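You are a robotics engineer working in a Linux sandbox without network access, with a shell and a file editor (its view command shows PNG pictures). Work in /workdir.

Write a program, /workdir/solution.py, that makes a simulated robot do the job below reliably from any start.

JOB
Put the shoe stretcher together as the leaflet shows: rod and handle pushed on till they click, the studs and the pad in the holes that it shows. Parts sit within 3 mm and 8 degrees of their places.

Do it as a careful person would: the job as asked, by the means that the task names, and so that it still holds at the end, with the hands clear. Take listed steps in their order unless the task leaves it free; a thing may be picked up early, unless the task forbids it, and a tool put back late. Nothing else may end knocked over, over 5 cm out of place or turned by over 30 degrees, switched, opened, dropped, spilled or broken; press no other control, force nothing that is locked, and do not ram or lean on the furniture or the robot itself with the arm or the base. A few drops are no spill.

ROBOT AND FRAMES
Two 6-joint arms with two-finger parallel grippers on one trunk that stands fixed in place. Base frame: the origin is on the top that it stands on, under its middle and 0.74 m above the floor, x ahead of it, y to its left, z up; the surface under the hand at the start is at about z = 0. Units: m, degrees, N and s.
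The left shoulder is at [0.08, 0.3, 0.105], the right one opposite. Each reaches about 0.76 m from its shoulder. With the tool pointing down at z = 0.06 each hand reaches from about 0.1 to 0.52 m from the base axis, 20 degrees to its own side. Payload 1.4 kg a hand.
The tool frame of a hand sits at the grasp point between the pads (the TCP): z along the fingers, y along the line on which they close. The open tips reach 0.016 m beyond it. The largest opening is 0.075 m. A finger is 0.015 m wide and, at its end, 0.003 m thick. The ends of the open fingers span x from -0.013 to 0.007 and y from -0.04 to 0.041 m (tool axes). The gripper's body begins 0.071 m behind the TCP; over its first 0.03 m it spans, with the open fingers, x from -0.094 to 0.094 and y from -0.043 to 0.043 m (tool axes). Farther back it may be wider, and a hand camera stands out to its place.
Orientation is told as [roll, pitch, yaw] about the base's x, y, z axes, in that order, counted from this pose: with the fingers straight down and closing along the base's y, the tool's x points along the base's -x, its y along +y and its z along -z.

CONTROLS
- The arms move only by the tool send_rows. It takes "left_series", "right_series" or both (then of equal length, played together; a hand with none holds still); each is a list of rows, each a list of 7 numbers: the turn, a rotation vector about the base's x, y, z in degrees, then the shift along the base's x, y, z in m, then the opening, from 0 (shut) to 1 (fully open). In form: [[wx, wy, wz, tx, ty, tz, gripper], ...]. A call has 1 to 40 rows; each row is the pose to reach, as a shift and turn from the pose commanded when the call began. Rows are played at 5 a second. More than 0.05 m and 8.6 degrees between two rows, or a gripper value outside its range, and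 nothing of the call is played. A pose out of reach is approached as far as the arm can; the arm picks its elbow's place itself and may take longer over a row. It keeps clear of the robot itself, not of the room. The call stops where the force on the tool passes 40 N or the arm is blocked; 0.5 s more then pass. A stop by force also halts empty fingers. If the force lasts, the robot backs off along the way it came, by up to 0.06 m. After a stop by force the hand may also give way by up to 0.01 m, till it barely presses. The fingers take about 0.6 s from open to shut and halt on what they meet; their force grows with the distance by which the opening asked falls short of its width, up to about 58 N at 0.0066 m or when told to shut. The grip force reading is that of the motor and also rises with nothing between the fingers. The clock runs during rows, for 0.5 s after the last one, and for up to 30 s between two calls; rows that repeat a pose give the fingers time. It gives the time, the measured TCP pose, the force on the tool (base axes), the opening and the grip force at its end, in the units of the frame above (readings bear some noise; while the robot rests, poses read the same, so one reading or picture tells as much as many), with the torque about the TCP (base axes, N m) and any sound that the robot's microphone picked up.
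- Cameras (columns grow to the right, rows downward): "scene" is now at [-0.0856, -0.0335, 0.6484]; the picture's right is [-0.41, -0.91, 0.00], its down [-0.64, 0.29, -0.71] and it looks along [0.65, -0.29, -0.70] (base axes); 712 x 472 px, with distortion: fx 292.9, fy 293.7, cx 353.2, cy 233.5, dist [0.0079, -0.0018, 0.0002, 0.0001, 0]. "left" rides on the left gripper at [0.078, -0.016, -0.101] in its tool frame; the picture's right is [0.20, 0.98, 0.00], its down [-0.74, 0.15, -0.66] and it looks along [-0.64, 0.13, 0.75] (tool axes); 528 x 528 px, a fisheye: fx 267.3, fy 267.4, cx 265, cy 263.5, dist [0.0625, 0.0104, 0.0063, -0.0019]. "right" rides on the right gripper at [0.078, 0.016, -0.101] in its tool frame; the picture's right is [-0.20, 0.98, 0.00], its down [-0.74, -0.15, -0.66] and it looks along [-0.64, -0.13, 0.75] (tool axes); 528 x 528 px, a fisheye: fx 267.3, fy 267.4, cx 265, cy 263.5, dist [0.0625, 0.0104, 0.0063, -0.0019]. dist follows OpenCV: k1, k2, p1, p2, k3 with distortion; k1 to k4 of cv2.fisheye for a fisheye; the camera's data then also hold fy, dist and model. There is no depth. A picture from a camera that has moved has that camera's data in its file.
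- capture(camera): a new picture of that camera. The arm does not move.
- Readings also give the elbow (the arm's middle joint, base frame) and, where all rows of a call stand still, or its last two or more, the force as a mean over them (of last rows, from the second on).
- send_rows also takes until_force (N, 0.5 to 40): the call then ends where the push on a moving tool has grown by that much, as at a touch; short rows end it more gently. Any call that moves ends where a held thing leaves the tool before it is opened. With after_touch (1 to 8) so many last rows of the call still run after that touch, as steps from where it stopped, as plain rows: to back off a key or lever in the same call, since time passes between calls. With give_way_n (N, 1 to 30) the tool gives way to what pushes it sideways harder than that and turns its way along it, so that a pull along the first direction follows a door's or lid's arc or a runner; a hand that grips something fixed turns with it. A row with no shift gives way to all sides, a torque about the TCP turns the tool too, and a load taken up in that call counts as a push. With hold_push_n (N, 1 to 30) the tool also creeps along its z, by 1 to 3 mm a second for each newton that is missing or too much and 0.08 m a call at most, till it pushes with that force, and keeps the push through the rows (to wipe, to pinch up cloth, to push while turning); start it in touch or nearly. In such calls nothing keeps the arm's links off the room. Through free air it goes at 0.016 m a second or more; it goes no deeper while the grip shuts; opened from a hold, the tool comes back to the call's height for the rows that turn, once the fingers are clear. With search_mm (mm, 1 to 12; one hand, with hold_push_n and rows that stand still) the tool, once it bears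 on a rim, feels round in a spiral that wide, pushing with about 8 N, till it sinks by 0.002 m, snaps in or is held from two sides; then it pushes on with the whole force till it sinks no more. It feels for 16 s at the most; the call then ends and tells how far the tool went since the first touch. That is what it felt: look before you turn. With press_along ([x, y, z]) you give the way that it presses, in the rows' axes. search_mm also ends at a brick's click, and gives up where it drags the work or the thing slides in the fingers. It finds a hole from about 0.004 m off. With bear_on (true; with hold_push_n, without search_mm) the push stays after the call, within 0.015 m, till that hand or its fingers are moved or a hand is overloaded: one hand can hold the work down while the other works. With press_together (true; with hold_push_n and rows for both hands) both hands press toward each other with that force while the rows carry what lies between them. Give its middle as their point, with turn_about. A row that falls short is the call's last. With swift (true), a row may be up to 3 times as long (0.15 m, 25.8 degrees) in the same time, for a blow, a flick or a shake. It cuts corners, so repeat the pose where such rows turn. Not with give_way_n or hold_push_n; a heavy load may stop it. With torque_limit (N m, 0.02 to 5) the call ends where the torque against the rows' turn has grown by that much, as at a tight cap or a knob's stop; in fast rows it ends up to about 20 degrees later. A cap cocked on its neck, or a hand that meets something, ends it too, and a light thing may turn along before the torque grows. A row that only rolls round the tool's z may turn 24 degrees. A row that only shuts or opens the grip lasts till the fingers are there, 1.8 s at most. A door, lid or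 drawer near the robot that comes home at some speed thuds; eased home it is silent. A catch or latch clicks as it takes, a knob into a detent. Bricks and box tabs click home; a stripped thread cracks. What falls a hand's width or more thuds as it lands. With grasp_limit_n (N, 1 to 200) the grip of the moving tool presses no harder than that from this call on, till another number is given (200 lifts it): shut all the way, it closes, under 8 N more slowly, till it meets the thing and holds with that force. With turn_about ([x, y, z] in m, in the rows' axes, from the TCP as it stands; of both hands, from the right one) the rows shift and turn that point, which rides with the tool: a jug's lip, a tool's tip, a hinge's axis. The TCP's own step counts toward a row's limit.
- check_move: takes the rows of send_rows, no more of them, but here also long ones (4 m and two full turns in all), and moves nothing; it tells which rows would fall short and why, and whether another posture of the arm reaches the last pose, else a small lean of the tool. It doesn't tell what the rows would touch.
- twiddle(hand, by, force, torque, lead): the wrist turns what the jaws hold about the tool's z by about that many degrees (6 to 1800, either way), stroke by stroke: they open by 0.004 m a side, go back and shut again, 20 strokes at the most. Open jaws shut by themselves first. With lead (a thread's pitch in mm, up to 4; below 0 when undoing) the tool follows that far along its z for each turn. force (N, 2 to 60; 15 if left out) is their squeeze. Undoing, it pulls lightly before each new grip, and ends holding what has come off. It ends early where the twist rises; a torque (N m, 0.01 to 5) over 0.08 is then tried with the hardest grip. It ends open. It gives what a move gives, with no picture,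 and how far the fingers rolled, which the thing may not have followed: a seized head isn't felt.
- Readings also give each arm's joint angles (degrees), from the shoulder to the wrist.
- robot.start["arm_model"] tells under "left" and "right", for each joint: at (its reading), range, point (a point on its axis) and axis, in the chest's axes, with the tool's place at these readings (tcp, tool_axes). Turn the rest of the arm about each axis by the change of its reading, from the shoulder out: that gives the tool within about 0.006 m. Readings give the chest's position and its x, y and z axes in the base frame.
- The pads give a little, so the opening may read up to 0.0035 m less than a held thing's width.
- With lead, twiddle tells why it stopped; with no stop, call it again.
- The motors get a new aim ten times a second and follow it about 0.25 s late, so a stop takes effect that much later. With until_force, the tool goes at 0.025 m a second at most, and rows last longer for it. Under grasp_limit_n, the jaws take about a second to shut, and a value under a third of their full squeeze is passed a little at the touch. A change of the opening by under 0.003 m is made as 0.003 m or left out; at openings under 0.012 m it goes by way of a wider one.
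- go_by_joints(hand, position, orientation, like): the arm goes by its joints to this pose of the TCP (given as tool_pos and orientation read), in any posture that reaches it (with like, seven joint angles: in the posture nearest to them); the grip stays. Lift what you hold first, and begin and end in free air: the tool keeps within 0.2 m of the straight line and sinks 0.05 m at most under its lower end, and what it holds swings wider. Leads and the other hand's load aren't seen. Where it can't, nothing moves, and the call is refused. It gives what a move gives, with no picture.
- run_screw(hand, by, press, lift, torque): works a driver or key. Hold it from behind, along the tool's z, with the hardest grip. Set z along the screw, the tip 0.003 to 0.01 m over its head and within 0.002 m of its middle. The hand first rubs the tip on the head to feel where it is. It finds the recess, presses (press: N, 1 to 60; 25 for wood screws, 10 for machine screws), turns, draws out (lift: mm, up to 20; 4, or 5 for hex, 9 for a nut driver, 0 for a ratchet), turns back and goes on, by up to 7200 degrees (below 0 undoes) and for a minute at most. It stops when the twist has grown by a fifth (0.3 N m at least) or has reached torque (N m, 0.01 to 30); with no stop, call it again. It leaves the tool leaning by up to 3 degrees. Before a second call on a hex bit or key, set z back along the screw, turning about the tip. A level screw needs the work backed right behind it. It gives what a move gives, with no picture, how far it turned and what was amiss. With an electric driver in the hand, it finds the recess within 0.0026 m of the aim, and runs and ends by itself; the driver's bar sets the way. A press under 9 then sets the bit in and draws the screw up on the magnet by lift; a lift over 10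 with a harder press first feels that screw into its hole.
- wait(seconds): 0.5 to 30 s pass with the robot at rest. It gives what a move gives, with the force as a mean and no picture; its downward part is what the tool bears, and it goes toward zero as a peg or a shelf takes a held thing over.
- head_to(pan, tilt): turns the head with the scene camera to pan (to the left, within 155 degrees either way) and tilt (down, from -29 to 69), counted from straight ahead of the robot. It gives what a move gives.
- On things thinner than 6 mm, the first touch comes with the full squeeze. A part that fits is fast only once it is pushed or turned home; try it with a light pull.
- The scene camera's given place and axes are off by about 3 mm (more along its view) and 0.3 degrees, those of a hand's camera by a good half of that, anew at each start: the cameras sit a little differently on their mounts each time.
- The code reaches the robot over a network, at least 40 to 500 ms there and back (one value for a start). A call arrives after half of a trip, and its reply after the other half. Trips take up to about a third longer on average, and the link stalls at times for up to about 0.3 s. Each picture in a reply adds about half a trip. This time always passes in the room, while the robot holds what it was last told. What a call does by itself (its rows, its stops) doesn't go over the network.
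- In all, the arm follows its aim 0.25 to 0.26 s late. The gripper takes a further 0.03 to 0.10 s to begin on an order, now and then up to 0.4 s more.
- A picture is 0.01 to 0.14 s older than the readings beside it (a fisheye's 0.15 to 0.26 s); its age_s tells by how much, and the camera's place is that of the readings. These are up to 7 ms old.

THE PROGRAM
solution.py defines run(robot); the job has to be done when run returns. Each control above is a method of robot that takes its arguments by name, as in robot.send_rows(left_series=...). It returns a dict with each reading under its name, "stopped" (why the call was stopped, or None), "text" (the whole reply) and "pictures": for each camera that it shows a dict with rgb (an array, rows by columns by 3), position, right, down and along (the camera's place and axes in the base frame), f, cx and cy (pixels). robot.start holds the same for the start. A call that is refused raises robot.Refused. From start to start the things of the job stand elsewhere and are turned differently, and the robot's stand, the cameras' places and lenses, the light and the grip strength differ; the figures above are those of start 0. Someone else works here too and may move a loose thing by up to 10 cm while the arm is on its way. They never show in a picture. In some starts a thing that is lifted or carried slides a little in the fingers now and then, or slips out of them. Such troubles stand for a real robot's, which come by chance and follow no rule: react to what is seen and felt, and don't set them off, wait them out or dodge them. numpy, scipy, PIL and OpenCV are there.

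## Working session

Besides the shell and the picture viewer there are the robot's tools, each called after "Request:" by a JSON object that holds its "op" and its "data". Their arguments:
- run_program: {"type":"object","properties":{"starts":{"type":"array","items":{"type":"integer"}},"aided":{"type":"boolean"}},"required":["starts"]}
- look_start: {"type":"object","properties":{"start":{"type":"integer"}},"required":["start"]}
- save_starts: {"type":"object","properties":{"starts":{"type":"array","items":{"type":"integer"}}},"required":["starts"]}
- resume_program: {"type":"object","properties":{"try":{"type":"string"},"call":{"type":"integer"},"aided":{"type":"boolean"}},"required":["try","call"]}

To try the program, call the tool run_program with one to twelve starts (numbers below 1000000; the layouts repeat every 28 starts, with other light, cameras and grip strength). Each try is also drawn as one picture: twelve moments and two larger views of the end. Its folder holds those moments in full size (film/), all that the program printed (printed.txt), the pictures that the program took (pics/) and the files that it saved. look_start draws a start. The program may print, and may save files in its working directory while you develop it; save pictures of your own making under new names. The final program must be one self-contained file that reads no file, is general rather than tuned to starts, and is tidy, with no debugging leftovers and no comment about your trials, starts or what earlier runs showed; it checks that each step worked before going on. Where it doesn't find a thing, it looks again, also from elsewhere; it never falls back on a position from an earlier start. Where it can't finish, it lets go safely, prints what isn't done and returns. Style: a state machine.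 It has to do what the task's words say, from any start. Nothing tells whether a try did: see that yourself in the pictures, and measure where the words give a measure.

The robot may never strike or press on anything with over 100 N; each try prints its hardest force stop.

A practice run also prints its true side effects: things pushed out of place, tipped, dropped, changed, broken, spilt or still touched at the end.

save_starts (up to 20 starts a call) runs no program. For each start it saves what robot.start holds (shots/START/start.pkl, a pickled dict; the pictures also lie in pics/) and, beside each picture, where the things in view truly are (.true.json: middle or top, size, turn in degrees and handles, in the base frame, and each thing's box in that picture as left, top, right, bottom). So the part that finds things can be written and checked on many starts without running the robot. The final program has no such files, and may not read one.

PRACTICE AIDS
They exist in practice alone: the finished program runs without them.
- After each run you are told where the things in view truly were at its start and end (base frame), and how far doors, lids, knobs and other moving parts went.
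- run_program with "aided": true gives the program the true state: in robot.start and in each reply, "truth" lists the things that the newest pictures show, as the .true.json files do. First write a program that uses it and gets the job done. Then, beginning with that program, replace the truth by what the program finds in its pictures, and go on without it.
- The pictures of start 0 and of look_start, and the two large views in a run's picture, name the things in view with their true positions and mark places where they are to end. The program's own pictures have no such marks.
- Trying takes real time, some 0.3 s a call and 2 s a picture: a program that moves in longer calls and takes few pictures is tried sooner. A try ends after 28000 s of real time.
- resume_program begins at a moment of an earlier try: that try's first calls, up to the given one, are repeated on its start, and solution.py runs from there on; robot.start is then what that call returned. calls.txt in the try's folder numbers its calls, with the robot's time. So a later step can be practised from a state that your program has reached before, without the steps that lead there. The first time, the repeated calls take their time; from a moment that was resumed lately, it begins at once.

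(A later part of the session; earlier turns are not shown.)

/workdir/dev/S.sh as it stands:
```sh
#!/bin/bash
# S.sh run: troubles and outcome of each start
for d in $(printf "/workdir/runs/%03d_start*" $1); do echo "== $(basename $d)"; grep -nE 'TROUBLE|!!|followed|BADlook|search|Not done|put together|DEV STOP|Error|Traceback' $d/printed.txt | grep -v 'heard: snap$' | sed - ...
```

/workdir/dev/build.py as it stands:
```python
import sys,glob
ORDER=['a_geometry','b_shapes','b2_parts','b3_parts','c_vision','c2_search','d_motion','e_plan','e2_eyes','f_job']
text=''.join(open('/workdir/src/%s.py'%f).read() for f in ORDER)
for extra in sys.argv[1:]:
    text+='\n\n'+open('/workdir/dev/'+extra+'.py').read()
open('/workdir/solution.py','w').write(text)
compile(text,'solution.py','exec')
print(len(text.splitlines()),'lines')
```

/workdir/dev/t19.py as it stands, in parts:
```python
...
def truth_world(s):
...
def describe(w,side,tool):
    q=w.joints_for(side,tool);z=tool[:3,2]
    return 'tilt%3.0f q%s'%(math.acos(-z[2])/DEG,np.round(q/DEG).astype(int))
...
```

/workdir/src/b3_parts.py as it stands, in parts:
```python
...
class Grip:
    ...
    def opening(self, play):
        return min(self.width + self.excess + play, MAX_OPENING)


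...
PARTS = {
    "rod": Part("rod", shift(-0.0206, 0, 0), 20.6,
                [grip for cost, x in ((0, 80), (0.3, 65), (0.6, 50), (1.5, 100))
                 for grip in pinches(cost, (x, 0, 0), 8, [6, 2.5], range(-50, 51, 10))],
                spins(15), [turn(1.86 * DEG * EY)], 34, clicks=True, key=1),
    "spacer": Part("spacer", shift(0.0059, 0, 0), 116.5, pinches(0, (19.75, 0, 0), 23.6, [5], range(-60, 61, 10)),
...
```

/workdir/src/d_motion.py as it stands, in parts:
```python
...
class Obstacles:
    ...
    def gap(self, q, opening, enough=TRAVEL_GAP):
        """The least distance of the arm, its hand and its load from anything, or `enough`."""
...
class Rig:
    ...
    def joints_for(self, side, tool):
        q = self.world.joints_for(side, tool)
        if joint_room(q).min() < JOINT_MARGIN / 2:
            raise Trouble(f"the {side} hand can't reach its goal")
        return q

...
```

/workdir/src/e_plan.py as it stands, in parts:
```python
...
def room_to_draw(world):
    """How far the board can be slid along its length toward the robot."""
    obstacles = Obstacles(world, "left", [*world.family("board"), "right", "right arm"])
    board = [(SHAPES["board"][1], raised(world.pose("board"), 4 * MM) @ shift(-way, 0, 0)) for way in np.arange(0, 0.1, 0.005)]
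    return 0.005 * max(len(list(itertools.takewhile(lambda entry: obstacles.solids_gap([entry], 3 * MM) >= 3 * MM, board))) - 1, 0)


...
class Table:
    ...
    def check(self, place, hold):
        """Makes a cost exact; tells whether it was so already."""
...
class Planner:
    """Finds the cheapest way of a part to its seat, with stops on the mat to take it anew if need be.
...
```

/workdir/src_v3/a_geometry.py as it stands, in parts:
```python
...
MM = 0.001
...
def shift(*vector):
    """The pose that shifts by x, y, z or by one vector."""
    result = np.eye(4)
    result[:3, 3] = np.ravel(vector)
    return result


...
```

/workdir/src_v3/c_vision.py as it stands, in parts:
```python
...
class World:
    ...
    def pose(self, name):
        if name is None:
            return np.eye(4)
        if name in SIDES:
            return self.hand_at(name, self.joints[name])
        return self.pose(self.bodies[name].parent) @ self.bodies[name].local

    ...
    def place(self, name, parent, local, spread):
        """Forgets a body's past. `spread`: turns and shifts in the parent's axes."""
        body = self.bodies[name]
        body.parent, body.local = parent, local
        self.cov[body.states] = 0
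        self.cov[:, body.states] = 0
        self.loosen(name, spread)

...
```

```bash
cd /workdir && for s in 20 4 7; do PULL=$([ $s = 20 ] && echo 0 || echo 0.093) N=200 python3 dev/t40.py $s handle mount | grep -E '^right|forks' | awk '!s[$0]++' | head -9| cut -c1-200; done; python3 - <<'EOF'
exec(open('/workdir/dev/t19.py').read().split("if __name__")[0])
for s in (20,25,27,4,7,12,14):
    w=truth_world(s);print(s,w.pose('board')[:2,3],room_to_draw(w))
EOF
```

```text
20 handle forks ['left', 'right'] heel yaw 0.0 [0.38 0.09]
right 0.7 [25.75  0.    0.  ] tilt 45 q[52 44 67 36 34 42] Fmax 37 ['cam-toe -10', 'cam-toe -3', 'tip-heel 9']
right 0.7 [25.75  0.    0.  ] tilt 45 q[52 45 67 35 34 42] Fmax 37 ['cam-toe -12', 'cam-spacer -3', 'tip-heel 10']
right 0.8 [25.75  0.    0.  ] tilt 50 q[53 42 74 27 38 41] Fmax 40 ['cam-toe -23', 'cam-spacer -9', 'cam-toe 4']
right 0.8 [25.75  0.    0.  ] tilt 50 q[53 42 74 27 38 41] Fmax 40 ['cam-toe -22', 'cam-spacer -9', 'cam-toe 6']
right 1.0 [25.75  0.    0.  ] tilt 55 q[54 40 80 18 42 39] Fmax 44 ['cam-toe -23', 'cam-spacer -11', 'cam-toe -8']
right 1.0 [25.75  0.    0.  ] tilt 55 q[54 40 80 18 42 39] Fmax 44 ['cam-toe -23', 'cam-spacer -11', 'cam-toe -10']
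right 1.0 [25.75  0.    0.  ] tilt 40 q[51 48 59 44 30 43] Fmax 34 ['cam-toe 1', 'cam-toe 4', 'tip-heel 11']
right 1.1 [25.75  0.    0.  ] tilt 40 q[51 48 58 44 30 43] Fmax 34 ['cam-toe -1', 'cam-toe 2', 'tip-heel 11']
4 handle forks ['left', 'right'] heel yaw 0.0 [0.38 0.09]
right 0.8 [25.75  0.    0.  ] tilt 45 q[51 45 65 36 34 42] Fmax 36 ['cam-toe -10', 'cam-toe -3', 'tip-heel 9']
right 0.8 [25.75  0.    0.  ] tilt 50 q[52 43 72 27 38 40] Fmax 40 ['cam-toe -23', 'cam-spacer -9', 'cam-toe 4']
right 0.8 [25.75  0.    0.  ] tilt 50 q[53 43 72 27 38 40] Fmax 39 ['cam-toe -22', 'cam-spacer -9', 'cam-toe 6']
right 0.8 [25.75  0.    0.  ] tilt 45 q[51 46 65 36 34 41] Fmax 37 ['cam-toe -12', 'cam-spacer -3', 'tip-heel 10']
right 1.0 [25.75  0.    0.  ] tilt 55 q[54 41 79 18 42 38] Fmax 43 ['cam-toe -23', 'cam-spacer -11', 'cam-toe -8']
right 1.0 [25.75  0.    0.  ] tilt 55 q[54 41 79 18 41 38] Fmax 44 ['cam-toe -23', 'cam-spacer -11', 'cam-toe -10']
right 1.2 [25.75  0.    0.  ] tilt 40 q[50 49 56 45 30 43] Fmax 34 ['cam-toe 1', 'cam-toe 4', 'tip-heel 11']
right 1.2 [25.75  0.    0.  ] tilt 60 q[55 40 85  9 45 35] Fmax 49 ['cam-toe -22', 'cam-spacer -11', 'cam-toe -23']
7 handle forks ['left', 'right'] heel yaw -7.0 [0.38 0.07]
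right 0.7 [25.75  0.    0.  ] tilt 45 q[51 43 70 38 37 48] Fmax 42 ['cam-toe -12', 'cam-spacer -3', 'tip-heel 10']
right 0.7 [25.75  0.    0.  ] tilt 45 q[51 42 70 38 37 48] Fmax 42 ['cam-toe -10', 'cam-toe -3', 'tip-heel 9']
right 0.7 [25.75  0.    0.  ] tilt 40 q[49 45 63 45 32 49] Fmax 39 ['cam-toe 1', 'cam-toe 4', 'tip-heel 11']
right 0.7 [25.75  0.    0.  ] tilt 40 q[49 45 63 45 32 49] Fmax 39 ['cam-toe -1', 'cam-toe 2', 'tip-heel 11']
right 0.8 [25.75  0.    0.  ] tilt 50 q[52 40 76 31 41 47] Fmax 46 ['cam-toe -22', 'cam-spacer -9', 'cam-toe 6']
right 0.8 [25.75  0.    0.  ] tilt 50 q[52 41 76 30 41 47] Fmax 46 ['cam-toe -23', 'cam-spacer -9', 'cam-toe 4']
right 1.0 [25.75  0.    0.  ] tilt 55 q[53 39 82 23 46 45] Fmax 51 ['cam-toe -23', 'cam-spacer -11', 'cam-toe -8']
right 1.0 [25.75  0.    0.  ] tilt 55 q[53 39 82 22 45 45] Fmax 51 ['cam-toe -23', 'cam-spacer -11', 'cam-toe -10']
20 [0.4  0.05] 0.0
25 [0.4  0.05] 0.0
27 [0.4  0.05] 0.0
4 [0.5  0.05] 0.095
7 [0.49 0.02] 0.095
12 [0.5  0.05] 0.095
14 [0.48 0.02] 0.095
```

```bash
cd /workdir && python3 - <<'EOF'
exec(open('/workdir/dev/t19.py').read().split("if __name__")[0])
for s in (20,4):
    w=truth_world(s)
    if s==4: b=w.bodies['board'];b.local=b.local@shift(-0.093,0,0)
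    for k in ('rod','spacer','heel'): w.place(k,'toe',PARTS[k].seat,[0]*6)
    p=Planner(w,'handle');tb=p.mount
    pre=tb.costs.copy()
    for j,(side,g) in enumerate(p.holds):
        if side=='right' and np.isfinite(tb.costs[0,j]):
            tb.check(0,j)
            tools=tb.sweep(tb.poses[0]@g.tool)
            print(s,describe(w,side,tools[0]),'%.1f -> %.1f'%(pre[0,j],tb.costs[0,j]),g.cost,[round(p.obstacles[side].gap(w.joints_for(side,t),g.opening(.008))/MM) for t in tools])
EOF
```

```text
20 tilt 60 q[55 39 86  9 46 36] 1.2 -> inf 0.0 [-22, -11, -23]
20 tilt 60 q[56 39 86  9 46 36] 1.2 -> inf 0.5 [-24, -12, -23]
20 tilt 55 q[54 40 80 18 42 39] 1.0 -> inf 0.0 [-23, -11, -10]
20 tilt 55 q[54 40 80 18 42 39] 1.0 -> inf 0.5 [-23, -11, -8]
20 tilt 50 q[53 42 74 27 38 41] 0.8 -> inf 0.0 [-23, -9, 4]
20 tilt 50 q[53 42 74 27 38 41] 0.8 -> inf 0.5 [-22, -9, 5]
20 tilt 45 q[52 45 67 35 34 42] 0.7 -> inf 0.0 [-12, -4, 7]
20 tilt 45 q[52 44 67 36 34 42] 0.7 -> inf 0.5 [-10, -3, 7]
20 tilt 40 q[51 48 58 44 30 43] 1.1 -> inf 0.0 [-1, 2, 10]
20 tilt 40 q[51 48 59 44 30 43] 1.0 -> 2.2 0.5 [1, 4, 10]
20 tilt 35 q[49 53 48 53 26 44] 1.7 -> 2.5 0.0 [8, 13, 10]
20 tilt 35 q[49 52 49 53 26 44] 1.6 -> 3.2 0.5 [10, 14, 10]
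4 tilt 60 q[55 40 85  9 45 35] 1.2 -> inf 0.0 [-22, -11, -23]
4 tilt 60 q[55 40 85  9 45 35] 1.2 -> inf 0.5 [-24, -12, -23]
4 tilt 55 q[54 41 79 18 41 38] 1.0 -> inf 0.0 [-23, -11, -10]
4 tilt 55 q[54 41 79 18 42 38] 1.0 -> inf 0.5 [-23, -11, -8]
4 tilt 50 q[52 43 72 27 38 40] 0.8 -> inf 0.0 [-23, -9, 4]
4 tilt 50 q[53 43 72 27 38 40] 0.8 -> inf 0.5 [-22, -9, 5]
4 tilt 45 q[51 46 65 36 34 41] 0.8 -> inf 0.0 [-12, -4, 7]
4 tilt 45 q[51 45 65 36 34 42] 0.8 -> inf 0.5 [-10, -3, 7]
4 tilt 40 q[50 49 56 44 30 42] 1.2 -> inf 0.0 [-1, 2, 10]
4 tilt 40 q[50 49 56 45 30 43] 1.2 -> 2.4 0.5 [1, 4, 10]
4 tilt 35 q[49 54 45 54 26 43] 2.1 -> 3.7 0.0 [8, 13, 10]
4 tilt 35 q[49 54 46 54 26 43] 2.1 -> 3.7 0.5 [10, 14, 10]
```

```bash
cd /workdir && python3 dev/build.py hooks && cat dev/CONF.py; ls dev/RESUME 2>/dev/null
```

```text
2484 lines
CONF.update(seconds=2600,setbacks=5,misses=5)
dev/RESUME
```

Request:
{"op": "run_program", "data": {"starts": [4,7,20,25,9,3], "aided": true}}

```text
start 4: the program ran to its end; ended at 1096 s after 505 calls; force stops 0; side effects: none; picture: runs/026_start4/film.png
truly, at the start (base frame, m): stretcher toe block middle [0.356, 0.09, 0.031], turned 172.0 degrees; length spacer middle [0.635, -0.049, 0.035], turned 0.0 degrees; stretcher heel block middle [0.724, 0.117, 0.032], turned -45.0 degrees; bunion stud middle [0.24, -0.07, 0.032], turned 0.0 degrees; bunion stud middle [0.288, -0.07, 0.032], turned 0.0 degrees; bunion stud middle [0.336, -0.07, 0.032], turned 0.0 degrees; instep pad middle [0.265, -0.01, 0.032], turned 0.0 degrees; stretcher rod middle [0.485, -0.049, 0.033], turned -90.0 degrees; stretcher handle middle [0.739, -0.025, 0.034], turned 174.0 degrees; shoe stretcher leaflet middle [0.438, 0.337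, 0.133], turned -2.0 degrees; parts rack middle [0.5, -0.04, 0.021], turned 0.0 degrees; shoe stretcher project board middle [0.5, 0.05, 0.005], turned 0.0 degrees
truly, at the end (base frame, m): stretcher toe block middle [0.354, 0.088, 0.031], turned -176.0 degrees; length spacer middle [0.456, 0.092, 0.032], turned 2.0 degrees; stretcher heel block middle [0.504, 0.094, 0.032], turned 2.0 degrees; bunion stud middle [0.362, 0.106, 0.043], turned 152.0 degrees; bunion stud middle [0.338, 0.07, 0.039], turned -163.0 degrees; bunion stud middle [0.313, 0.104, 0.036], turned -12.0 degrees; instep pad middle [0.39, 0.089, 0.049], turned -164.0 degrees; stretcher handle middle [0.55, 0.095, 0.033], turned -101.0 degrees; shoe stretcher leaflet middle [0.438, 0.337, 0.133], turned -2.0 degrees
.1 -0. -0.1 -0. -0.1]
LET_GO pad [call 458, 1611 s, clock 1002]
CHECK pad [call 460, 1614 s, clock 1006]
  look 166 [461] l board 0.53/199 pad 1.00/55 | pad err[-1.3 -1.5 0.3] toe err[-1.1 -1.1 0. ] off[0.6 0.1 0.1] tilt[0.6 0. ] toe@[-75.1 41.6] 0.9 bias[-0.1 -0.1 -0. -0.1 -0. -0.1]
CHOOSE pad [call 461, 1616 s, clock 1006]
INSPECT toe [call 461, 1616 s, clock 1006]
  look 167 [463] l toe 0.99/99
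  look 168 [465] l toe 0.93/60 rod 0.60/10
  look 169 [467] l toe 0.97/132
  look 170 [469] l board 0.59/103 toe 1.00/49
   final {'rod': [-0.0006, -0.0001, -0.0], 'spacer': [0.0003, -0.0, -0.0004], 'heel': [0.0011, 0.0002, 0.0005], 'handle': [0.0, -0.0004, 0.0001], 'stud1': [0.0003, 0.0004, -0.0001], 'stud2': [0.0001, 0.0001, 0.0003], 'stud3': [0.0005, 0.0003, 0.0004], 'pad': [0.0009, 0.0001, 0.0003]}
RETURN_BOARD toe [call 469, 1632 s, clock 1021]
  look 171 [472] l
  look 172 [474] l
  look 173 [479] r
  look 174 [481] r
   tips z 0.0038 0.0043   exert l 24deg [ -0.5 -12.9   0.8] F [-2.2 23.7 -0.4] r 23deg [ 1.  14.2  1.8] F [ -5.3 -23.9  -0.2]
   tips z 0.0038 0.0043   exert l 24deg [0.5 0.1 0.1] F [-9.  23.9 -1. ] r 23deg [ 0.5 -0.2  0.1] F [ -5.7 -24.4  -2.3]
   tips z 0.004 0.0046   exert l 23deg [ 0.8 -0.   0.2] F [-3.  23.9  0.3] r 22deg [ 0.6 -0.   0.3] F [ -6.5 -22.7  -1.4]
   tips z 0.004 0.0047   exert l 23deg [ 1.7 -0.2  0. ] F [-5.7 23.9 -2.8] r 21deg [ 1.8 -0.4  0.2] F [-10.4 -24.    0.1]
   tips z 0.0043 0.0053   exert l 22deg [11.1 -0.7  0.1] F [-7.5 22.2 -3.2] r 23deg [10.3 -0.   0.4] F [ -5.9 -23.1  -3.1]
   tips z 0.0045 0.0053   exert l 23deg [12.5  0.   0.1] F [-7.8 23.3 -2.7] r 23deg [13.1  0.6 -0.1] F [ -7.8 -24.3  -3.6]
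   tips z 0.0044 0.0053   exert l 23deg [15.8 -1.1 -0.2] F [-10.   23.7  -4.1] r 22deg [15.4 -0.8 -0.1] F [ -8.2 -24.8  -3.8]
   tips z 0.0049 0.0051   exert l 23deg [17.6 -1.1  0.5] F [-6.7 22.  -4.2] r 22deg [17.2 -0.  -0.2] F [ -6.7 -24.4  -3.3]
   tips z 0.0049 0.0053   exert l 23deg [20.8 -0.1 -0.1] F [-7.  22.3 -2.4] r 22deg [20.3  1.1  0.1] F [ -8.  -24.   -3.3]
   tips z 0.005 0.005   exert l 23deg [18.6 -0.5  0.1] F [-10.1  23.8  -4.9] r 22deg [19.1  0.4 -0.2] F [ -9.7 -23.2  -3.6]
   tips z 0.0038 0.0032   exert l 0deg [-0.4  8.4 -1.1] F [ 1.5  1.9 -1.1] r 0deg [-1.2 -9.3 -1.7] F [ 2.3 -0.4  0.6]
  look 175 [498] s board 0.72/185 toe 1.00/78
  look 176 [499] l
  look 177 [500] r
   drawn -5 [([0.506, 0.051, 0.005], 1.0)] [504.8  49.7]
FINISH toe [call 500, 1699 s, clock 1076]
The shoe stretcher is put together.

start 7: the program ran to its end; ended at 1321 s after 594 calls; force stops 0; side effects: none; picture: runs/026_start7/film.png
truly, at the start (base frame, m): stretcher toe block middle [0.349, 0.075, 0.031], turned 165.0 degrees; length spacer middle [0.611, -0.095, 0.035], turned -7.0 degrees; stretcher heel block middle [0.781, 0.065, 0.032], turned -136.0 degrees; bunion stud middle [0.216, -0.071, 0.032], turned -7.0 degrees; bunion stud middle [0.263, -0.077, 0.032], turned -7.0 degrees; bunion stud middle [0.311, -0.082, 0.032], turned -7.0 degrees; instep pad middle [0.247, -0.014, 0.032], turned -7.0 degrees; stretcher rod middle [0.462, -0.079, 0.033], turned -97.0 degrees; stretcher handle middle [0.716, -0.083, 0.034], turned 167.0 degrees; shoe stretcher leaflet middle [0.539, 0.339, 0.133], turned 2.0 degrees; parts rack middle [0.477, -0.071, 0.021], turned -7.0 degrees; shoe stretcher project board middle [0.488, 0.019,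 0.005], turned -7.0 degrees
truly, at the end (base frame, m): stretcher toe block middle [0.344, 0.071, 0.031], turned 179.0 degrees; length spacer middle [0.446, 0.07, 0.032], turned 0.0 degrees; stretcher heel block middle [0.494, 0.069, 0.032], turned -1.0 degrees; bunion stud middle [0.354, 0.087, 0.043], turned -60.0 degrees; bunion stud middle [0.329, 0.054, 0.039], turned -31.0 degrees; bunion stud middle [0.304, 0.087, 0.036], turned -165.0 degrees; instep pad middle [0.38, 0.07, 0.049], turned -30.0 degrees; stretcher handle middle [0.54, 0.07, 0.033], turned 96.0 degrees; shoe stretcher leaflet middle [0.539, 0.339, 0.133], turned 2.0 degrees
 clock 1224]
INSPECT toe [call 550, 2089 s, clock 1224]
  look 203 [552] l toe 0.98/102 heel 0.73/41
  look 204 [554] l toe 0.95/60 rod 0.70/10
  look 205 [556] l toe 0.97/133
  look 206 [558] l board 0.63/100 toe 1.00/49
   final {'rod': [-0.0003, -0.0, -0.0002], 'spacer': [0.0007, -0.0003, -0.0006], 'heel': [0.0009, -0.0002, 0.0004], 'handle': [0.0003, -0.0, -0.0], 'stud1': [0.0006, -0.0002, -0.0001], 'stud2': [0.0004, 0.0003, -0.0002], 'stud3': [0.0007, -0.0002, -0.0001], 'pad': [0.0011, -0.0002, 0.0003]}
RETURN_BOARD toe [call 558, 2108 s, clock 1242]
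  look 207 [561] l
  look 208 [563] l rack 0.45/11 heel 0.71/59 handle 0.68/53
  look 209 [567] r
  look 210 [569] r
   tips z 0.0066 0.0078   exert l 24deg [ -1.5 -12.3   0.3] F [-4.  26.3  2.1] r 22deg [-0.  13.6  2.2] F [ -5.1 -23.8   1.4]
   tips z 0.0069 0.0078   exert l 24deg [ 0.4 -0.1  0.3] F [-6.  24.7 -0.5] r 22deg [ 0.4 -0.1 -0. ] F [ -6.5 -24.8   3.8]
   tips z 0.0072 0.0082   exert l 23deg [ 0.4 -0.2  0.3] F [-7.5 25.1  1.7] r 21deg [0.7 0.  0.5] F [ -7.7 -25.5   0.5]
   tips z 0.0076 0.0085   exert l 23deg [ 0.6 -0.1  0.4] F [-5.7 23.7  3. ] r 22deg [ 0.4 -0.2  0.2] F [ -8.8 -22.6   1.3]
   tips z 0.0077 0.0085   exert l 23deg [0.9 0.1 0.1] F [-9.1 23.3  0.1] r 24deg [ 1.  -0.   0.1] F [ -9.2 -22.9   1.7]
   tips z 0.0081 0.0094   exert l 23deg [10.8 -1.4  0.1] F [-6.7 23.3 -3.1] r 25deg [ 9.7 -1.2  0.6] F [ -6.5 -22.4  -1.5]
   tips z 0.0083 0.0091   exert l 23deg [11.5 -1.2  0.1] F [-7.3 23.2 -3.9] r 25deg [11.  -0.7 -0.3] F [ -6.8 -24.5  -2.8]
   tips z 0.0082 0.0091   exert l 23deg [12.4 -1.2 -0.2] F [-6.4 22.4 -4.3] r 25deg [12.  -0.9 -0. ] F [ -6.3 -23.2  -3.9]
   tips z 0.0086 0.0093   exert l 23deg [14.3 -0.5  0.3] F [-5.5 21.4 -5. ] r 24deg [13.9 -0.   0.1] F [ -6.6 -22.6  -2.5]
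   tips z 0.0082 0.0092   exert l 23deg [14.6 -0.4 -0.4] F [-7.5 20.9 -5.1] r 24deg [15.  -0.1 -0.1] F [ -7.3 -23.2  -3.3]
   tips z 0.0087 0.009   exert l 23deg [15.1 -0.1  0.4] F [-7.2 20.2 -5. ] r 23deg [16.1  0.9 -0.3] F [ -8.3 -22.7  -1.3]
   tips z 0.0085 0.0094   exert l 23deg [16.5 -0.2 -0.2] F [-6.5 21.8 -4.4] r 23deg [17.4  0.5  0.4] F [ -7.7 -23.6  -4.7]
   tips z 0.0071 0.0061   exert l 0deg [-0.3  8.3 -1.3] F [0.3 1.6 0.9] r 0deg [-0.8 -8.5 -3.2] F [-1.  -0.8 -0.4]
  look 211 [588] s board 0.72/183 toe 1.00/77 stud3 0.70/10
  look 212 [589] l
  look 213 [590] r
   drawn -0 [([0.488, 0.018, 0.005], -5.0)] [492.1  18.7]
FINISH toe [call 590, 2183 s, clock 1303]
The shoe stretcher is put together.

start 20: the program ran to its end; ended at 530 s after 241 calls; force stops 0; side effects: ss handle is still touched; picture: runs/026_start20/film.png
truly, at the start (base frame, m): stretcher toe block middle [0.256, 0.09, 0.031], turned 173.0 degrees; length spacer middle [0.535, -0.049, 0.035], turned 0.0 degrees; stretcher heel block middle [0.684, 0.166, 0.032], turned 76.0 degrees; bunion stud middle [0.14, -0.07, 0.032], turned 0.0 degrees; bunion stud middle [0.188, -0.07, 0.032], turned 0.0 degrees; bunion stud middle [0.236, -0.07, 0.032], turned 0.0 degrees; instep pad middle [0.165, -0.01, 0.032], turned 0.0 degrees; stretcher rod middle [0.385, -0.049, 0.033], turned -90.0 degrees; stretcher handle middle [0.639, -0.025, 0.034], turned -179.0 degrees; shoe stretcher leaflet middle [0.402, 0.342, 0.133], turned -2.0 degrees; shoe stretcher project board middle [0.4, 0.05, 0.005], turned 0.0 degrees; parts rack middle [0.4, -0.04, 0.021], turned 0.0 degrees
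truly, at the end (base frame, m): stretcher toe block middle [0.252, 0.089, 0.031], turned -178.0 degrees; length spacer middle [0.354, 0.094, 0.032], turned 3.0 degrees; stretcher heel block middle [0.401, 0.097, 0.032], turned 2.0 degrees; bunion stud middle [0.14, -0.07, 0.032], turned 0.0 degrees; bunion stud middle [0.188, -0.07, 0.032], turned 0.0 degrees; bunion stud middle [0.236, -0.07, 0.032], turned 0.0 degrees; instep pad middle [0.165, -0.01, 0.032], turned 0.0 degrees; stretcher handle middle [0.639, -0.024, 0.034], turned 29.0 degrees; parts rack middle [0.4, -0.039, 0.021], turned 0.0 degrees; shoe stretcher project board middle [0.4, 0.05, 0.005], turned 0.0 degrees; shoe stretcher leaflet middle [0.402, 0.342, 0.133], turned -2.0 degrees
] F [-1.  -1.9  7.9]
   exert l 10deg [-4.6  1.2 -0.6] F [ 8.3 -1.5 -0.1] r 3deg [2.1 0.7 0.2] F [-6.1  1.3  8.4]
   exert l 0deg [ 4.4 -0.3  0.8] F [ 3.2 -2.3 -0.2] r 0deg [-1.1  0.2  0.9] F [-1.5 -1.  -0.6]
  look 86 [222] l heel 0.92/109 spacer 0.70/27 | heel err[7.8 0. 0.3] toe err[7.2 0.6 -0. ] off[0.5 -0.3 0.4] tilt[-0.1 -0.1] toe@[-73.1 43.3] 3.0 bias[0. -0.2 -0. 0.1 0.1 0.1]
LET_GO heel [call 222, 969 s, clock 486]
CHECK heel [call 224, 977 s, clock 490]
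  look 87 [225] l heel 0.96/115 | heel err[8.1 -0.1 0.1] toe err[6.8 0.6 -0. ] off[1.1 -0. 0.1] tilt[-0. 0.1] toe@[-73.4 43.1] 2.8 bias[0. -0.2 -0. 0.1 0.1 0.1]
CHOOSE heel [call 225, 979 s, clock 490]
PLAN handle [call 225, 979 s, clock 490]
   plan cost 11.2
      right c 2.7 g 0.5 [25.8  0.   0. ] tilt 50 q [29 65 33 37 22 17] at [222.6 -75.6] yaw 0
      right c 1.2 g 0.5 [25.8  0.   0. ] tilt 50 q [ 45  52  63  18 -11 -12] at [61.9 95.9] yaw 60
      left c 0.6 g 0.5 [25.8  0.   0. ] tilt 30 q [-24  39  74  66 -30 -83] at [61.9 95.9] yaw 60
      left c 2.7 g 0.5 [25.8  0.   0. ] tilt 30 q [-30  26  93  38 -16 -29] at [29.6 48.1] yaw 3
MAKE_ROOM handle [call 225, 980 s, clock 490]
TAKE handle [call 230, 996 s, clock 507]
  look 88 [234] r rack 0.73/54 handle 1.00/80 | handle err[7.8 -0. -0. ] toe err[6.9 0.8 -0. ] miss[-7. 0.7 -66.2]
  look 89 [236] r handle 0.89/90 | handle err[7.7 -0.1 -0. ] toe err[6.8 0.8 -0. ] miss[3.9 0.7 -33.3]
  look 90 [238] r rack 0.74/35 handle 0.90/96 | handle err[7.7 -0. 0. ] toe err[6.9 0.9 -0. ] miss[-4.6 -0.7 -20.8]
  look 91 [240] r handle 0.76/101 | handle err[8. 0.1 0. ] toe err[7. 0.9 -0. ] miss[1.4 -0. -0. ]
  TROUBLE the right hand can't reach its goal
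   closed 52.9 for 53.6
RECOVER handle [call 241, 1019 s, clock 530]
CHOOSE handle [call 241, 1019 s, clock 530]
PLAN handle [call 241, 1019 s, clock 530]
   plan cost inf
  TROUBLE the handle is out of reach
RECOVER handle [call 241, 1021 s, clock 530]
CHOOSE handle [call 241, 1021 s, clock 530]
PLAN handle [call 241, 1021 s, clock 530]
   plan cost inf
  TROUBLE the handle is out of reach
RECOVER handle [call 241, 1022 s, clock 530]
CHOOSE handle [call 241, 1022 s, clock 530]
PLAN handle [call 241, 1022 s, clock 530]
   plan cost inf
  TROUBLE the handle is out of reach
RECOVER handle [call 241, 1023 s, clock 530]
CHOOSE handle [call 241, 1023 s, clock 530]
PLAN handle [call 241, 1023 s, clock 530]
   plan cost inf
  TROUBLE the handle is out of reach
RECOVER handle [call 241, 1024 s, clock 530]
DEV STOP

start 25: the program ran to its end; ended at 948 s after 350 calls; force stops 0; side effects: ss toe is still touched; picture: runs/026_start25/film.png
truly, at the start (base frame, m): stretcher toe block middle [0.256, 0.09, 0.031], turned 172.0 degrees; length spacer middle [0.535, -0.049, 0.035], turned 0.0 degrees; stretcher heel block middle [0.687, 0.126, 0.032], turned 128.0 degrees; bunion stud middle [0.14, -0.07, 0.032], turned 0.0 degrees; bunion stud middle [0.188, -0.07, 0.032], turned 0.0 degrees; bunion stud middle [0.236, -0.07, 0.032], turned 0.0 degrees; instep pad middle [0.165, -0.01, 0.032], turned 0.0 degrees; stretcher rod middle [0.385, -0.049, 0.033], turned -90.0 degrees; stretcher handle middle [0.639, -0.025, 0.034], turned 174.0 degrees; shoe stretcher leaflet middle [0.407, 0.344, 0.133], turned -1.0 degrees; shoe stretcher project board middle [0.4, 0.05, 0.005], turned 0.0 degrees; parts rack middle [0.4, -0.04, 0.021], turned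 0.0 degrees
truly, at the end (base frame, m): stretcher toe block middle [0.248, 0.091, 0.031], turned -180.0 degrees; length spacer middle [0.351, 0.092, 0.032], turned 1.0 degrees; stretcher heel block middle [0.398, 0.094, 0.032], turned 0.0 degrees; bunion stud middle [0.14, -0.07, 0.032], turned 0.0 degrees; bunion stud middle [0.188, -0.069, 0.032], turned 0.0 degrees; bunion stud middle [0.236, -0.069, 0.032], turned 0.0 degrees; instep pad middle [0.165, -0.01, 0.032], turned 0.0 degrees; stretcher handle middle [0.64, -0.022, 0.034], turned 176.0 degrees; shoe stretcher project board middle [0.4, 0.05, 0.005], turned 0.0 degrees; parts rack middle [0.4, -0.038, 0.021], turned 0.0 degrees; shoe stretcher leaflet middle [0.407, 0.344, 0.133], turned -1.0 degrees
17 rod 0.75/75 | heel err[10.1 -1.8 0.8] toe err[9.8 -1.8 0. ] off[81.9 -0.5 3.9] tilt[-0.1 -0.1] toe@[-73.7 41. ] 0.4 bias[-0. -0.3 -0.2 -0.3 -0. 0.1]
ENGAGE heel [call 331, 1465 s, clock 907]
  look 130 [333] l heel 0.93/117 rod 0.68/119 | heel err[9.1 -2.1 0.2] toe err[9.3 -2.3 0. ] off[67.5 -0.6 1.1] tilt[-0.1 0.3] toe@[-74.2 41. ] 0.7 bias[-0. -0.3 -0.2 -0.3 -0. 0.1]
SEAT heel [call 333, 1482 s, clock 914]
  look 131 [335] l heel 0.94/113 rod 0.00/39 | heel err[9.8 -1.9 0.1] toe err[9.3 -2.3 0. ] off[35.3 -0.3 1.1] tilt[0.2 0. ] toe@[-74.2 41.2] 0.8 bias[-0. -0.3 -0.2 -0.3 -0. 0.1]
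  look 132 [337] l heel 0.97/66 spacer 0.70/33 | heel err[9.1 -1.7 0.9] toe err[9. -2.2 0. ] off[1.7 -0.4 0.9] tilt[-0.3 -0. ] toe@[-74.4 41.8] 1.2 bias[-0. -0.3 -0.2 -0.3 -0. 0.1]
   exert l 9deg [-6.1 -0.2 -1. ] F [ 7.7 -0.5  1.2] r 3deg [3.4 0.5 0.3] F [-5.4 -1.1  7.7]
   exert l 0deg [3.4 0.4 1.2] F [ 0.1  0.4 -2.5] r 0deg [-2.1  0.3  1.2] F [ 0.8 -0.6 -0.7]
  look 133 [340] l heel 0.94/66 | heel err[9.5 -1.6 -0.1] toe err[10. -2.1 0. ] off[0.2 -0.3 1.1] tilt[-0.1 -0.6] toe@[-75.4 41.8] 1.1 bias[-0. -0.3 -0.2 -0.3 -0. 0.1]
LET_GO heel [call 340, 1532 s, clock 932]
CHECK heel [call 342, 1540 s, clock 937]
  look 134 [343] l heel 0.87/61 | heel err[10. -2.1 0.1] toe err[9.3 -2.1 0. ] off[1.4 0.1 0.1] tilt[0. 0.] toe@[-76.2 41.9] 1.1 bias[-0. -0.3 -0.2 -0.3 -0. 0.1]
CHOOSE heel [call 343, 1542 s, clock 937]
PLAN handle [call 343, 1542 s, clock 937]
   plan cost inf
  TROUBLE the handle is out of reach
RECOVER handle [call 343, 1543 s, clock 937]
CHOOSE handle [call 344, 1548 s, clock 940]
FIND handle [call 344, 1548 s, clock 940]
  look 135 [345] s board 0.68/126 handle 0.71/21 LOST['handle'] | handle err[9.3 -1.7 -0.2] toe err[9.2 -2. 0. ]
  look 136 [347] l handle 0.86/42 | handle err[9.3 -1.7 -0.2] toe err[9.2 -2. 0. ]
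CHOOSE handle [call 347, 1559 s, clock 944]
PLAN handle [call 347, 1559 s, clock 944]
   plan cost inf
  TROUBLE the handle is out of reach
RECOVER handle [call 347, 1560 s, clock 944]
CHOOSE handle [call 347, 1560 s, clock 944]
FIND handle [call 347, 1560 s, clock 944]
  look 137 [348] s board 0.66/137 handle 0.71/21 LOST['handle'] | handle err[9.2 -1.7 -0.2] toe err[9.3 -2.1 0. ]
  look 138 [350] l handle 0.95/42 | handle err[9.2 -1.7 -0.2] toe err[9.3 -2.1 0. ]
CHOOSE handle [call 350, 1569 s, clock 947]
PLAN handle [call 350, 1569 s, clock 947]
   plan cost inf
  TROUBLE the handle is out of reach
RECOVER handle [call 350, 1569 s, clock 947]
DEV STOP

start 9: the program ran to its end; ended at 934 s after 348 calls; force stops 0; side effects: none; picture: runs/026_start9/film.png
truly, at the start (base frame, m): stretcher toe block middle [0.392, -0.19, 0.031], turned 128.0 degrees; length spacer middle [0.495, -0.484, 0.035], turned -44.0 degrees; stretcher heel block middle [0.687, -0.411, 0.032], turned 152.0 degrees; bunion stud middle [0.198, -0.223, 0.032], turned -44.0 degrees; bunion stud middle [0.232, -0.257, 0.032], turned -44.0 degrees; bunion stud middle [0.266, -0.291, 0.032], turned -44.0 degrees; instep pad middle [0.257, -0.198, 0.032], turned -44.0 degrees; stretcher rod middle [0.387, -0.38, 0.033], turned -134.0 degrees; stretcher handle middle [0.586, -0.54, 0.034], turned 130.0 degrees; parts rack middle [0.404, -0.384, 0.021], turned -44.0 degrees; shoe stretcher project board middle [0.467, -0.319, 0.005], turned -44.0 degrees
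truly, at the end (base frame, m): stretcher toe block middle [0.335, -0.194, 0.037], turned -134.0 degrees; length spacer middle [0.434, -0.423, 0.035], turned -44.0 degrees; stretcher heel block middle [0.626, -0.35, 0.032], turned 152.0 degrees; bunion stud middle [0.134, -0.16, 0.032], turned -44.0 degrees; bunion stud middle [0.168, -0.194, 0.032], turned -44.0 degrees; bunion stud middle [0.203, -0.227, 0.032], turned -44.0 degrees; instep pad middle [0.194, -0.135, 0.032], turned -44.0 degrees; stretcher rod middle [0.473, -0.179, 0.024], turned 104.0 degrees; stretcher handle middle [0.526, -0.479, 0.034], turned 135.0 degrees; parts rack middle [0.341, -0.32, 0.021], turned -44.0 degrees; shoe stretcher project board middle [0.403, -0.255, 0.005], turned -44.0 degrees
-22.3 -6. ]
  search toe False err[-4.7 -22.3 -6. ] 177 [327] r LOST['toe'] | rod err[-10.6 -8.7 -6.3] toe err[-4.7 -22.3 -6. ]
   followed rod [-0.1  0.   0.5 -3.2 -5.4 -0.3]
  look 178 [329] r board 0.68/173 toe 0.10/10 rod 0.87/130 LOST['toe'] | rod err[-4.2 -5.4 -6.3] toe err[-4.8 -22.3 -6. ]
  search toe False err[-4.8 -22.3 -6. ] 179 [329] r board 0.68/173 toe 0.10/10 rod 0.87/130 LOST['toe'] | rod err[-4.2 -5.4 -6.3] toe err[-4.8 -22.3 -6. ]
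  look 180 [331] r LOST['toe'] | rod err[-4.2 -5.4 -6.3] toe err[-4.8 -22.3 -6. ]
  search toe False err[-4.8 -22.3 -6. ] 181 [331] r LOST['toe'] | rod err[-4.2 -5.4 -6.3] toe err[-4.8 -22.3 -6. ]
  look 182 [333] r toe 0.02/88 rod 0.43/42 LOST['toe'] | rod err[-4.3 -5.3 -6.6] toe err[-4.8 -22.3 -6. ]
  search toe False err[-4.8 -22.3 -6. ] 183 [333] r toe 0.02/88 rod 0.43/42 LOST['toe'] | rod err[-4.3 -5.3 -6.6] toe err[-4.8 -22.3 -6. ]
   followed rod [ -0.1   0.   12.8  26.1 -12.1   0.1]
  look 184 [335] l toe 0.06/81 rod 0.68/40 LOST['toe'] | rod err[-14.3 3.4 -6.7] toe err[-4.8 -22.2 -6. ]
  search toe False err[-4.8 -22.2 -6. ] 185 [335] l toe 0.06/81 rod 0.68/40 LOST['toe'] | rod err[-14.3 3.4 -6.7] toe err[-4.8 -22.2 -6. ]
  look 186 [337] r LOST['toe'] | rod err[-14.3 3.4 -6.7] toe err[-4.8 -22.2 -6. ]
  search toe False err[-4.8 -22.2 -6. ] 187 [337] r LOST['toe'] | rod err[-14.3 3.4 -6.7] toe err[-4.8 -22.2 -6. ]
  look 188 [339] l rack 0.49/24 toe 0.00/64 spacer 0.58/19 stud3 0.49/13 LOST['toe'] | rod err[-13.9 3.1 -6.7] toe err[-4.6 -22.4 -6. ]
  search toe False err[-4.6 -22.4 -6. ] 189 [339] l rack 0.49/24 toe 0.00/64 spacer 0.58/19 stud3 0.49/13 LOST['toe'] | rod err[-13.9 3.1 -6.7] toe err[-4.6 -22.4 -6. ]
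  look 190 [341] l toe 0.00/131 heel 0.58/26 rod 0.55/92 LOST['toe'] | rod err[-11.2 0.3 -6.4] toe err[-4.5 -22.4 -6. ]
  search toe False err[-4.5 -22.4 -6. ] 191 [341] l toe 0.00/131 heel 0.58/26 rod 0.55/92 LOST['toe'] | rod err[-11.2 0.3 -6.4] toe err[-4.5 -22.4 -6. ]
  look 192 [343] l toe 0.00/82 rod 0.76/33 LOST['toe'] | rod err[-11. -0.1 -5.9] toe err[-4.4 -22.4 -6. ]
  search toe False err[-4.4 -22.4 -6. ] 193 [343] l toe 0.00/82 rod 0.76/33 LOST['toe'] | rod err[-11. -0.1 -5.9] toe err[-4.4 -22.4 -6. ]
  look 194 [345] r LOST['toe'] | rod err[-11. -0. -5.9] toe err[-4.4 -22.4 -6. ]
  search toe False err[-4.4 -22.4 -6. ] 195 [345] r LOST['toe'] | rod err[-11. -0. -5.9] toe err[-4.4 -22.4 -6. ]
  TROUBLE the toe is nowhere to be seen
RECOVER rod [call 348, 1525 s, clock 934]
DEV STOP

start 3: the program ran to its end; ended at 604 s after 291 calls; force stops 0; side effects: none; picture: runs/026_start3/film.png
truly, at the start (base frame, m): stretcher toe block middle [0.34, -0.206, 0.031], turned 81.0 degrees; length spacer middle [0.201, -0.485, 0.035], turned -90.0 degrees; stretcher heel block middle [0.346, -0.627, 0.032], turned -163.0 degrees; bunion stud middle [0.18, -0.09, 0.032], turned -90.0 degrees; bunion stud middle [0.18, -0.138, 0.032], turned -90.0 degrees; bunion stud middle [0.18, -0.186, 0.032], turned -90.0 degrees; instep pad middle [0.24, -0.115, 0.032], turned -90.0 degrees; stretcher rod middle [0.201, -0.335, 0.033], turned 180.0 degrees; stretcher handle middle [0.225, -0.589, 0.034], turned 84.0 degrees; shoe stretcher project board middle [0.3, -0.35, 0.005], turned -90.0 degrees; shoe stretcher leaflet middle [0.58, -0.345, 0.133], turned -90.0 degrees; parts rack middle [0.21, -0.35, 0.021], turned -90.0 degrees
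truly, at the end (base frame, m): stretcher toe block middle [0.337, -0.2, 0.031], turned 88.0 degrees; length spacer middle [0.336, -0.302, 0.032], turned -90.0 degrees; stretcher heel block middle [0.336, -0.35, 0.032], turned -91.0 degrees; bunion stud middle [0.354, -0.209, 0.043], turned -136.0 degrees; bunion stud middle [0.321, -0.183, 0.039], turned 119.0 degrees; bunion stud middle [0.354, -0.159, 0.036], turned -60.0 degrees; instep pad middle [0.337, -0.236, 0.049], turned -105.0 degrees; stretcher rod middle [0.336, -0.326, 0.033], turned 179.0 degrees; stretcher handle middle [0.336, -0.396, 0.033], turned 7.0 degrees; parts rack middle [0.211, -0.351, 0.021], turned -90.0 degrees; shoe stretcher project board middle [0.3, -0.35, 0.005], turned -90.0 degrees; shoe stretcher leaflet middle [0.58, -0.345, 0.133], turned -90.0 degrees
5/61 | pad err[2.6 -1.9 -0. ] toe err[2.2 -2.3 0. ] miss[-0.7 -1. -17.1]
  look 104 [265] r board 0.37/194 pad 0.94/66 | pad err[2.6 -2. -0. ] toe err[2.2 -2.3 0. ] miss[0.2 -0.7 0. ]
  look 105 [268] r board 0.54/102 pad 1.00/44 | pad err[1.9 -2.5 0.2] toe err[2.2 -2.2 0. ]
   closed 26.2 for 27.4
LINE_UP pad [call 268, 1013 s, clock 561]
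  look 106 [270] r board 0.60/194 rod 0.38/16 spacer 0.70/20 pad 1.00/44 | pad err[2.4 -1.9 -0.5] toe err[2.3 -2.2 0. ] off[43.8 -1.4 1.9] tilt[0.1 -0.6] toe@[-74.8 36.7] -0.4 bias[0. -0.1 0. 0. 0.1 -0.1]
  look 107 [272] r board 0.60/190 rod 0.41/17 spacer 0.64/25 pad 0.98/44 | pad err[2.4 -2.6 0.2] toe err[1.8 -2.2 0. ] off[23.5 -0.1 -0.6] tilt[0.1 0.2] toe@[-75.3 36.7] -0.4 bias[-0.1 -0.3 0.1 -0.1 -0.1 -0.1]
  look 108 [274] r board 0.74/153 rod 0.26/19 spacer 0.63/27 pad 1.00/44 | pad err[2.6 -2.3 -0.1] toe err[1.9 -2. 0. ] off[18.3 0.1 0.3] tilt[0. -0.1] toe@[-75.2 36.8] -0.5 bias[-0.1 -0.3 0.1 -0.1 -0. -0.1]
ENGAGE pad [call 274, 1030 s, clock 573]
  look 109 [276] r spacer 0.73/30 pad 1.00/21 | pad err[2. -2.1 0.2] toe err[2. -2. 0.] off[0.5 0.2 -0.1] tilt[0.1 -0.2] toe@[-75.1 36.8] -0.5 bias[-0.1 -0.3 0.1 -0.1 -0. -0.1]
SEAT pad [call 276, 1040 s, clock 578]
   exert r 4deg [-1.3 -0.6  1.7] F [12.4  0.3 -0.4]
   exert r 0deg [ 1.4  0.4 -1.8] F [ 0.  -0.8 -0. ]
  look 110 [279] r rod 0.70/20 spacer 0.56/25 pad 1.00/20 | pad err[2.2 -2.2 0.2] toe err[2.3 -2. 0. ] off[0.6 0.2 0.1] tilt[0.2 -0.3] toe@[-74.8 36.9] -0.4 bias[-0.1 -0.3 0.1 -0.1 -0. -0.1]
LET_GO pad [call 279, 1046 s, clock 581]
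CHECK pad [call 281, 1050 s, clock 586]
  look 111 [282] r board 0.60/100 rod 0.59/17 pad 1.00/38 | pad err[2.2 -2.1 0.5] toe err[2.1 -1.9 0. ] off[0.9 0.3 -0.1] tilt[1.2 -0. ] toe@[-75.1 36.9] -0.5 bias[-0.1 -0.3 0.1 -0.1 -0. -0.1]
CHOOSE pad [call 282, 1052 s, clock 586]
INSPECT toe [call 282, 1052 s, clock 586]
  look 112 [284] r toe 0.93/131
  look 113 [286] r toe 0.97/116 spacer 0.72/39
  look 114 [288] r toe 0.97/130
  look 115 [290] r toe 0.85/118 rod 0.50/10
   final {'rod': [-0.0016, 0.0001, 0.0005], 'spacer': [0.0008, -0.0003, -0.0005], 'heel': [0.0015, 0.0001, 0.0004], 'handle': [0.0006, -0.0, -0.0001], 'stud1': [0.0006, -0.0002, -0.0], 'stud2': [0.0004, 0.0001, 0.0002], 'stud3': [0.0006, -0.0001, 0.0003], 'pad': [0.0008, 0.0002, -0.0002]}
RETURN_BOARD toe [call 290, 1067 s, clock 600]
   drawn 0 [([0.3, -0.35, 0.005], -90.0)] [ 297.6 -353.2]
FINISH toe [call 290, 1067 s, clock 600]
The shoe stretcher is put together.
```

```bash
cd /workdir; dev/S.sh 26 150 12 | grep -v 'held thing left'
```

```text
== 026_start20
14:  search heel True err[8.4 1.5 0.3] 7 [15] l | rod err[6.9 0.8 0.1] 
176:  TROUBLE the heel has not gone home
211:  TROUBLE the right hand can't reach its goal
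217:  TROUBLE the handle is out of reach
222:  TROUBLE the handle is out of reach
227:  TROUBLE the handle is out of reach
232:  TROUBLE the handle is out of reach
234:DEV STOP
spacer staged 1; heel staged 1; DEV STOP
== 026_start25
14:  search heel True err[8.9 -1. -0.3] 7 [15] l | rod err[7.5 -1. 0. ] 
34:   followed rod [-2.6  0.6  0.8 -0.  -0.4 -0.4]
132:  TROUBLE the left hand can't reach its goal
151:  search heel True err[8. -0.9 -0.1] 65 [164] l heel 0.00/57 | heel err[8. -0.9 -0.1] 
216:   followed toe [-0.   0.  -3.2 -0.   5.5  0. ]
223:  search heel True err[-53.6 -151. 7.4] 84 [214] r heel 0.42/92 | heel err[-53.6 -151. 7.4] 
234:  TROUBLE the heel is not where it was
241:  search heel True err[9.7 -0.4 0.1] 88 [224] l | heel err[9.7 -0.4 0.1] 
273:   followed handle [ 0.  -0.   2.2 -0.  -1.7 -0. ]
spacer staged 1; heel staged 6; DEV STOP
== 026_start3
13:  search heel True err[3.9 -2.4 0.1] 7 [13] r | rod err[2.1 -2.2 -0.5] 
49:   followed rod [ 0.  -4.1 -0.2  0.8  0.3  0.8]
267:The shoe stretcher is put together.
FINISH toe [call 290, 1067 s, clock 600]
== 026_start4
14:  search heel True err[0.2 -0.5 0.5] 7 [16] l | rod err[1.4 -0.9 -0. ] 
56:   followed rod [-3.   0.7  1.6 -0.3 -0.1  0.1]
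93:  BADlook 37 [114] r | spacer err[-0.1 -1.6 0. ] 
161:   followed heel [ 1.1 -2.5  1.2  0.2  0.1  0.5]
186:  TROUBLE the right hand doesn't get to the handle
421:The shoe stretcher is put together.
spacer staged 1; handle staged 2; FINISH toe [call 500, 1699 s, clock 1076]
== 026_start7
14:  search heel False 7 [16] l spacer 0.60/20 LOST['heel'] | rod err[3. 2.5 -0.3] 
16:  search heel False 9 [18] l LOST['heel'] | rod err[3.3 1.9 -0.3] 
18:  search heel True err[5.1 1.2 -0.1] 11 [20] l | rod err[3.6 1.9 -0.3] 
59:   followed rod [-2.1  0.   0.8 -0.1 -0.2  0.1]
75:   [96] send_rows !! right hand out of reach, approached as far as the arm can: row 2 (row 2: the arm would meet the other arm; short by 0.01 m and
82:  TROUBLE the rod has not gone home
102:   [118] send_rows !! stopped in row 3 (left hand): the arm was blocked (hand on something outside); the commanded pose is now the measured one
107:  TROUBLE the rod has not gone home
128:   [141] send_rows !! stopped in row 3 (left hand): the arm was blocked (hand on something outside); the commanded pose is now the measured one
133:  TROUBLE the rod has not gone home
spacer staged 1; heel staged 2; handle staged 1; FINISH toe [call 590, 2183 s, clock 1303]
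== 026_start9
12:  search heel True err[2.2 6.2 -0.3] 7 [13] r | rod err[2.8 4.6 -0.7] 
19:   followed heel [ -0.   -0.2  -1.  -11.5  -2.2  -0. ]
36:   followed rod [-2.1  2.2  0.7 -1.  -0.8  3.7]
65:   followed toe [ 0.   0.   1.8 12.2 -0.   0. ]
67:   followed toe [ 0.   0.   0.8 10.1  1.6  0. ]
69:   followed toe [ 0.   0.   0.5 10.4  1.8  0. ]
71:   followed toe [-0.   0.   0.8 10.1  2.6  0. ]
76:  TROUBLE the toe is not where it was
83:  TROUBLE the toe is not where it was
89:  search toe False err[11.8 2.7 -0. ] 50 [115] r toe 0.26/118 rod 0.00/77 LOST['toe'] | rod err[3.4 4. 10. ] 
91:  search toe False err[12.1 2.7 -0. ] 52 [117] r toe 0.29/125 rod 0.00/72 LOST['toe'] | rod err[3.6 4. 10. ] 
93:  search toe False err[12. 2.3 -0. ] 54 [120] r LOST['toe'] | rod err[3.6 3.5 10. ] 
rod engages 5; rod staged 1; DEV STOP
```

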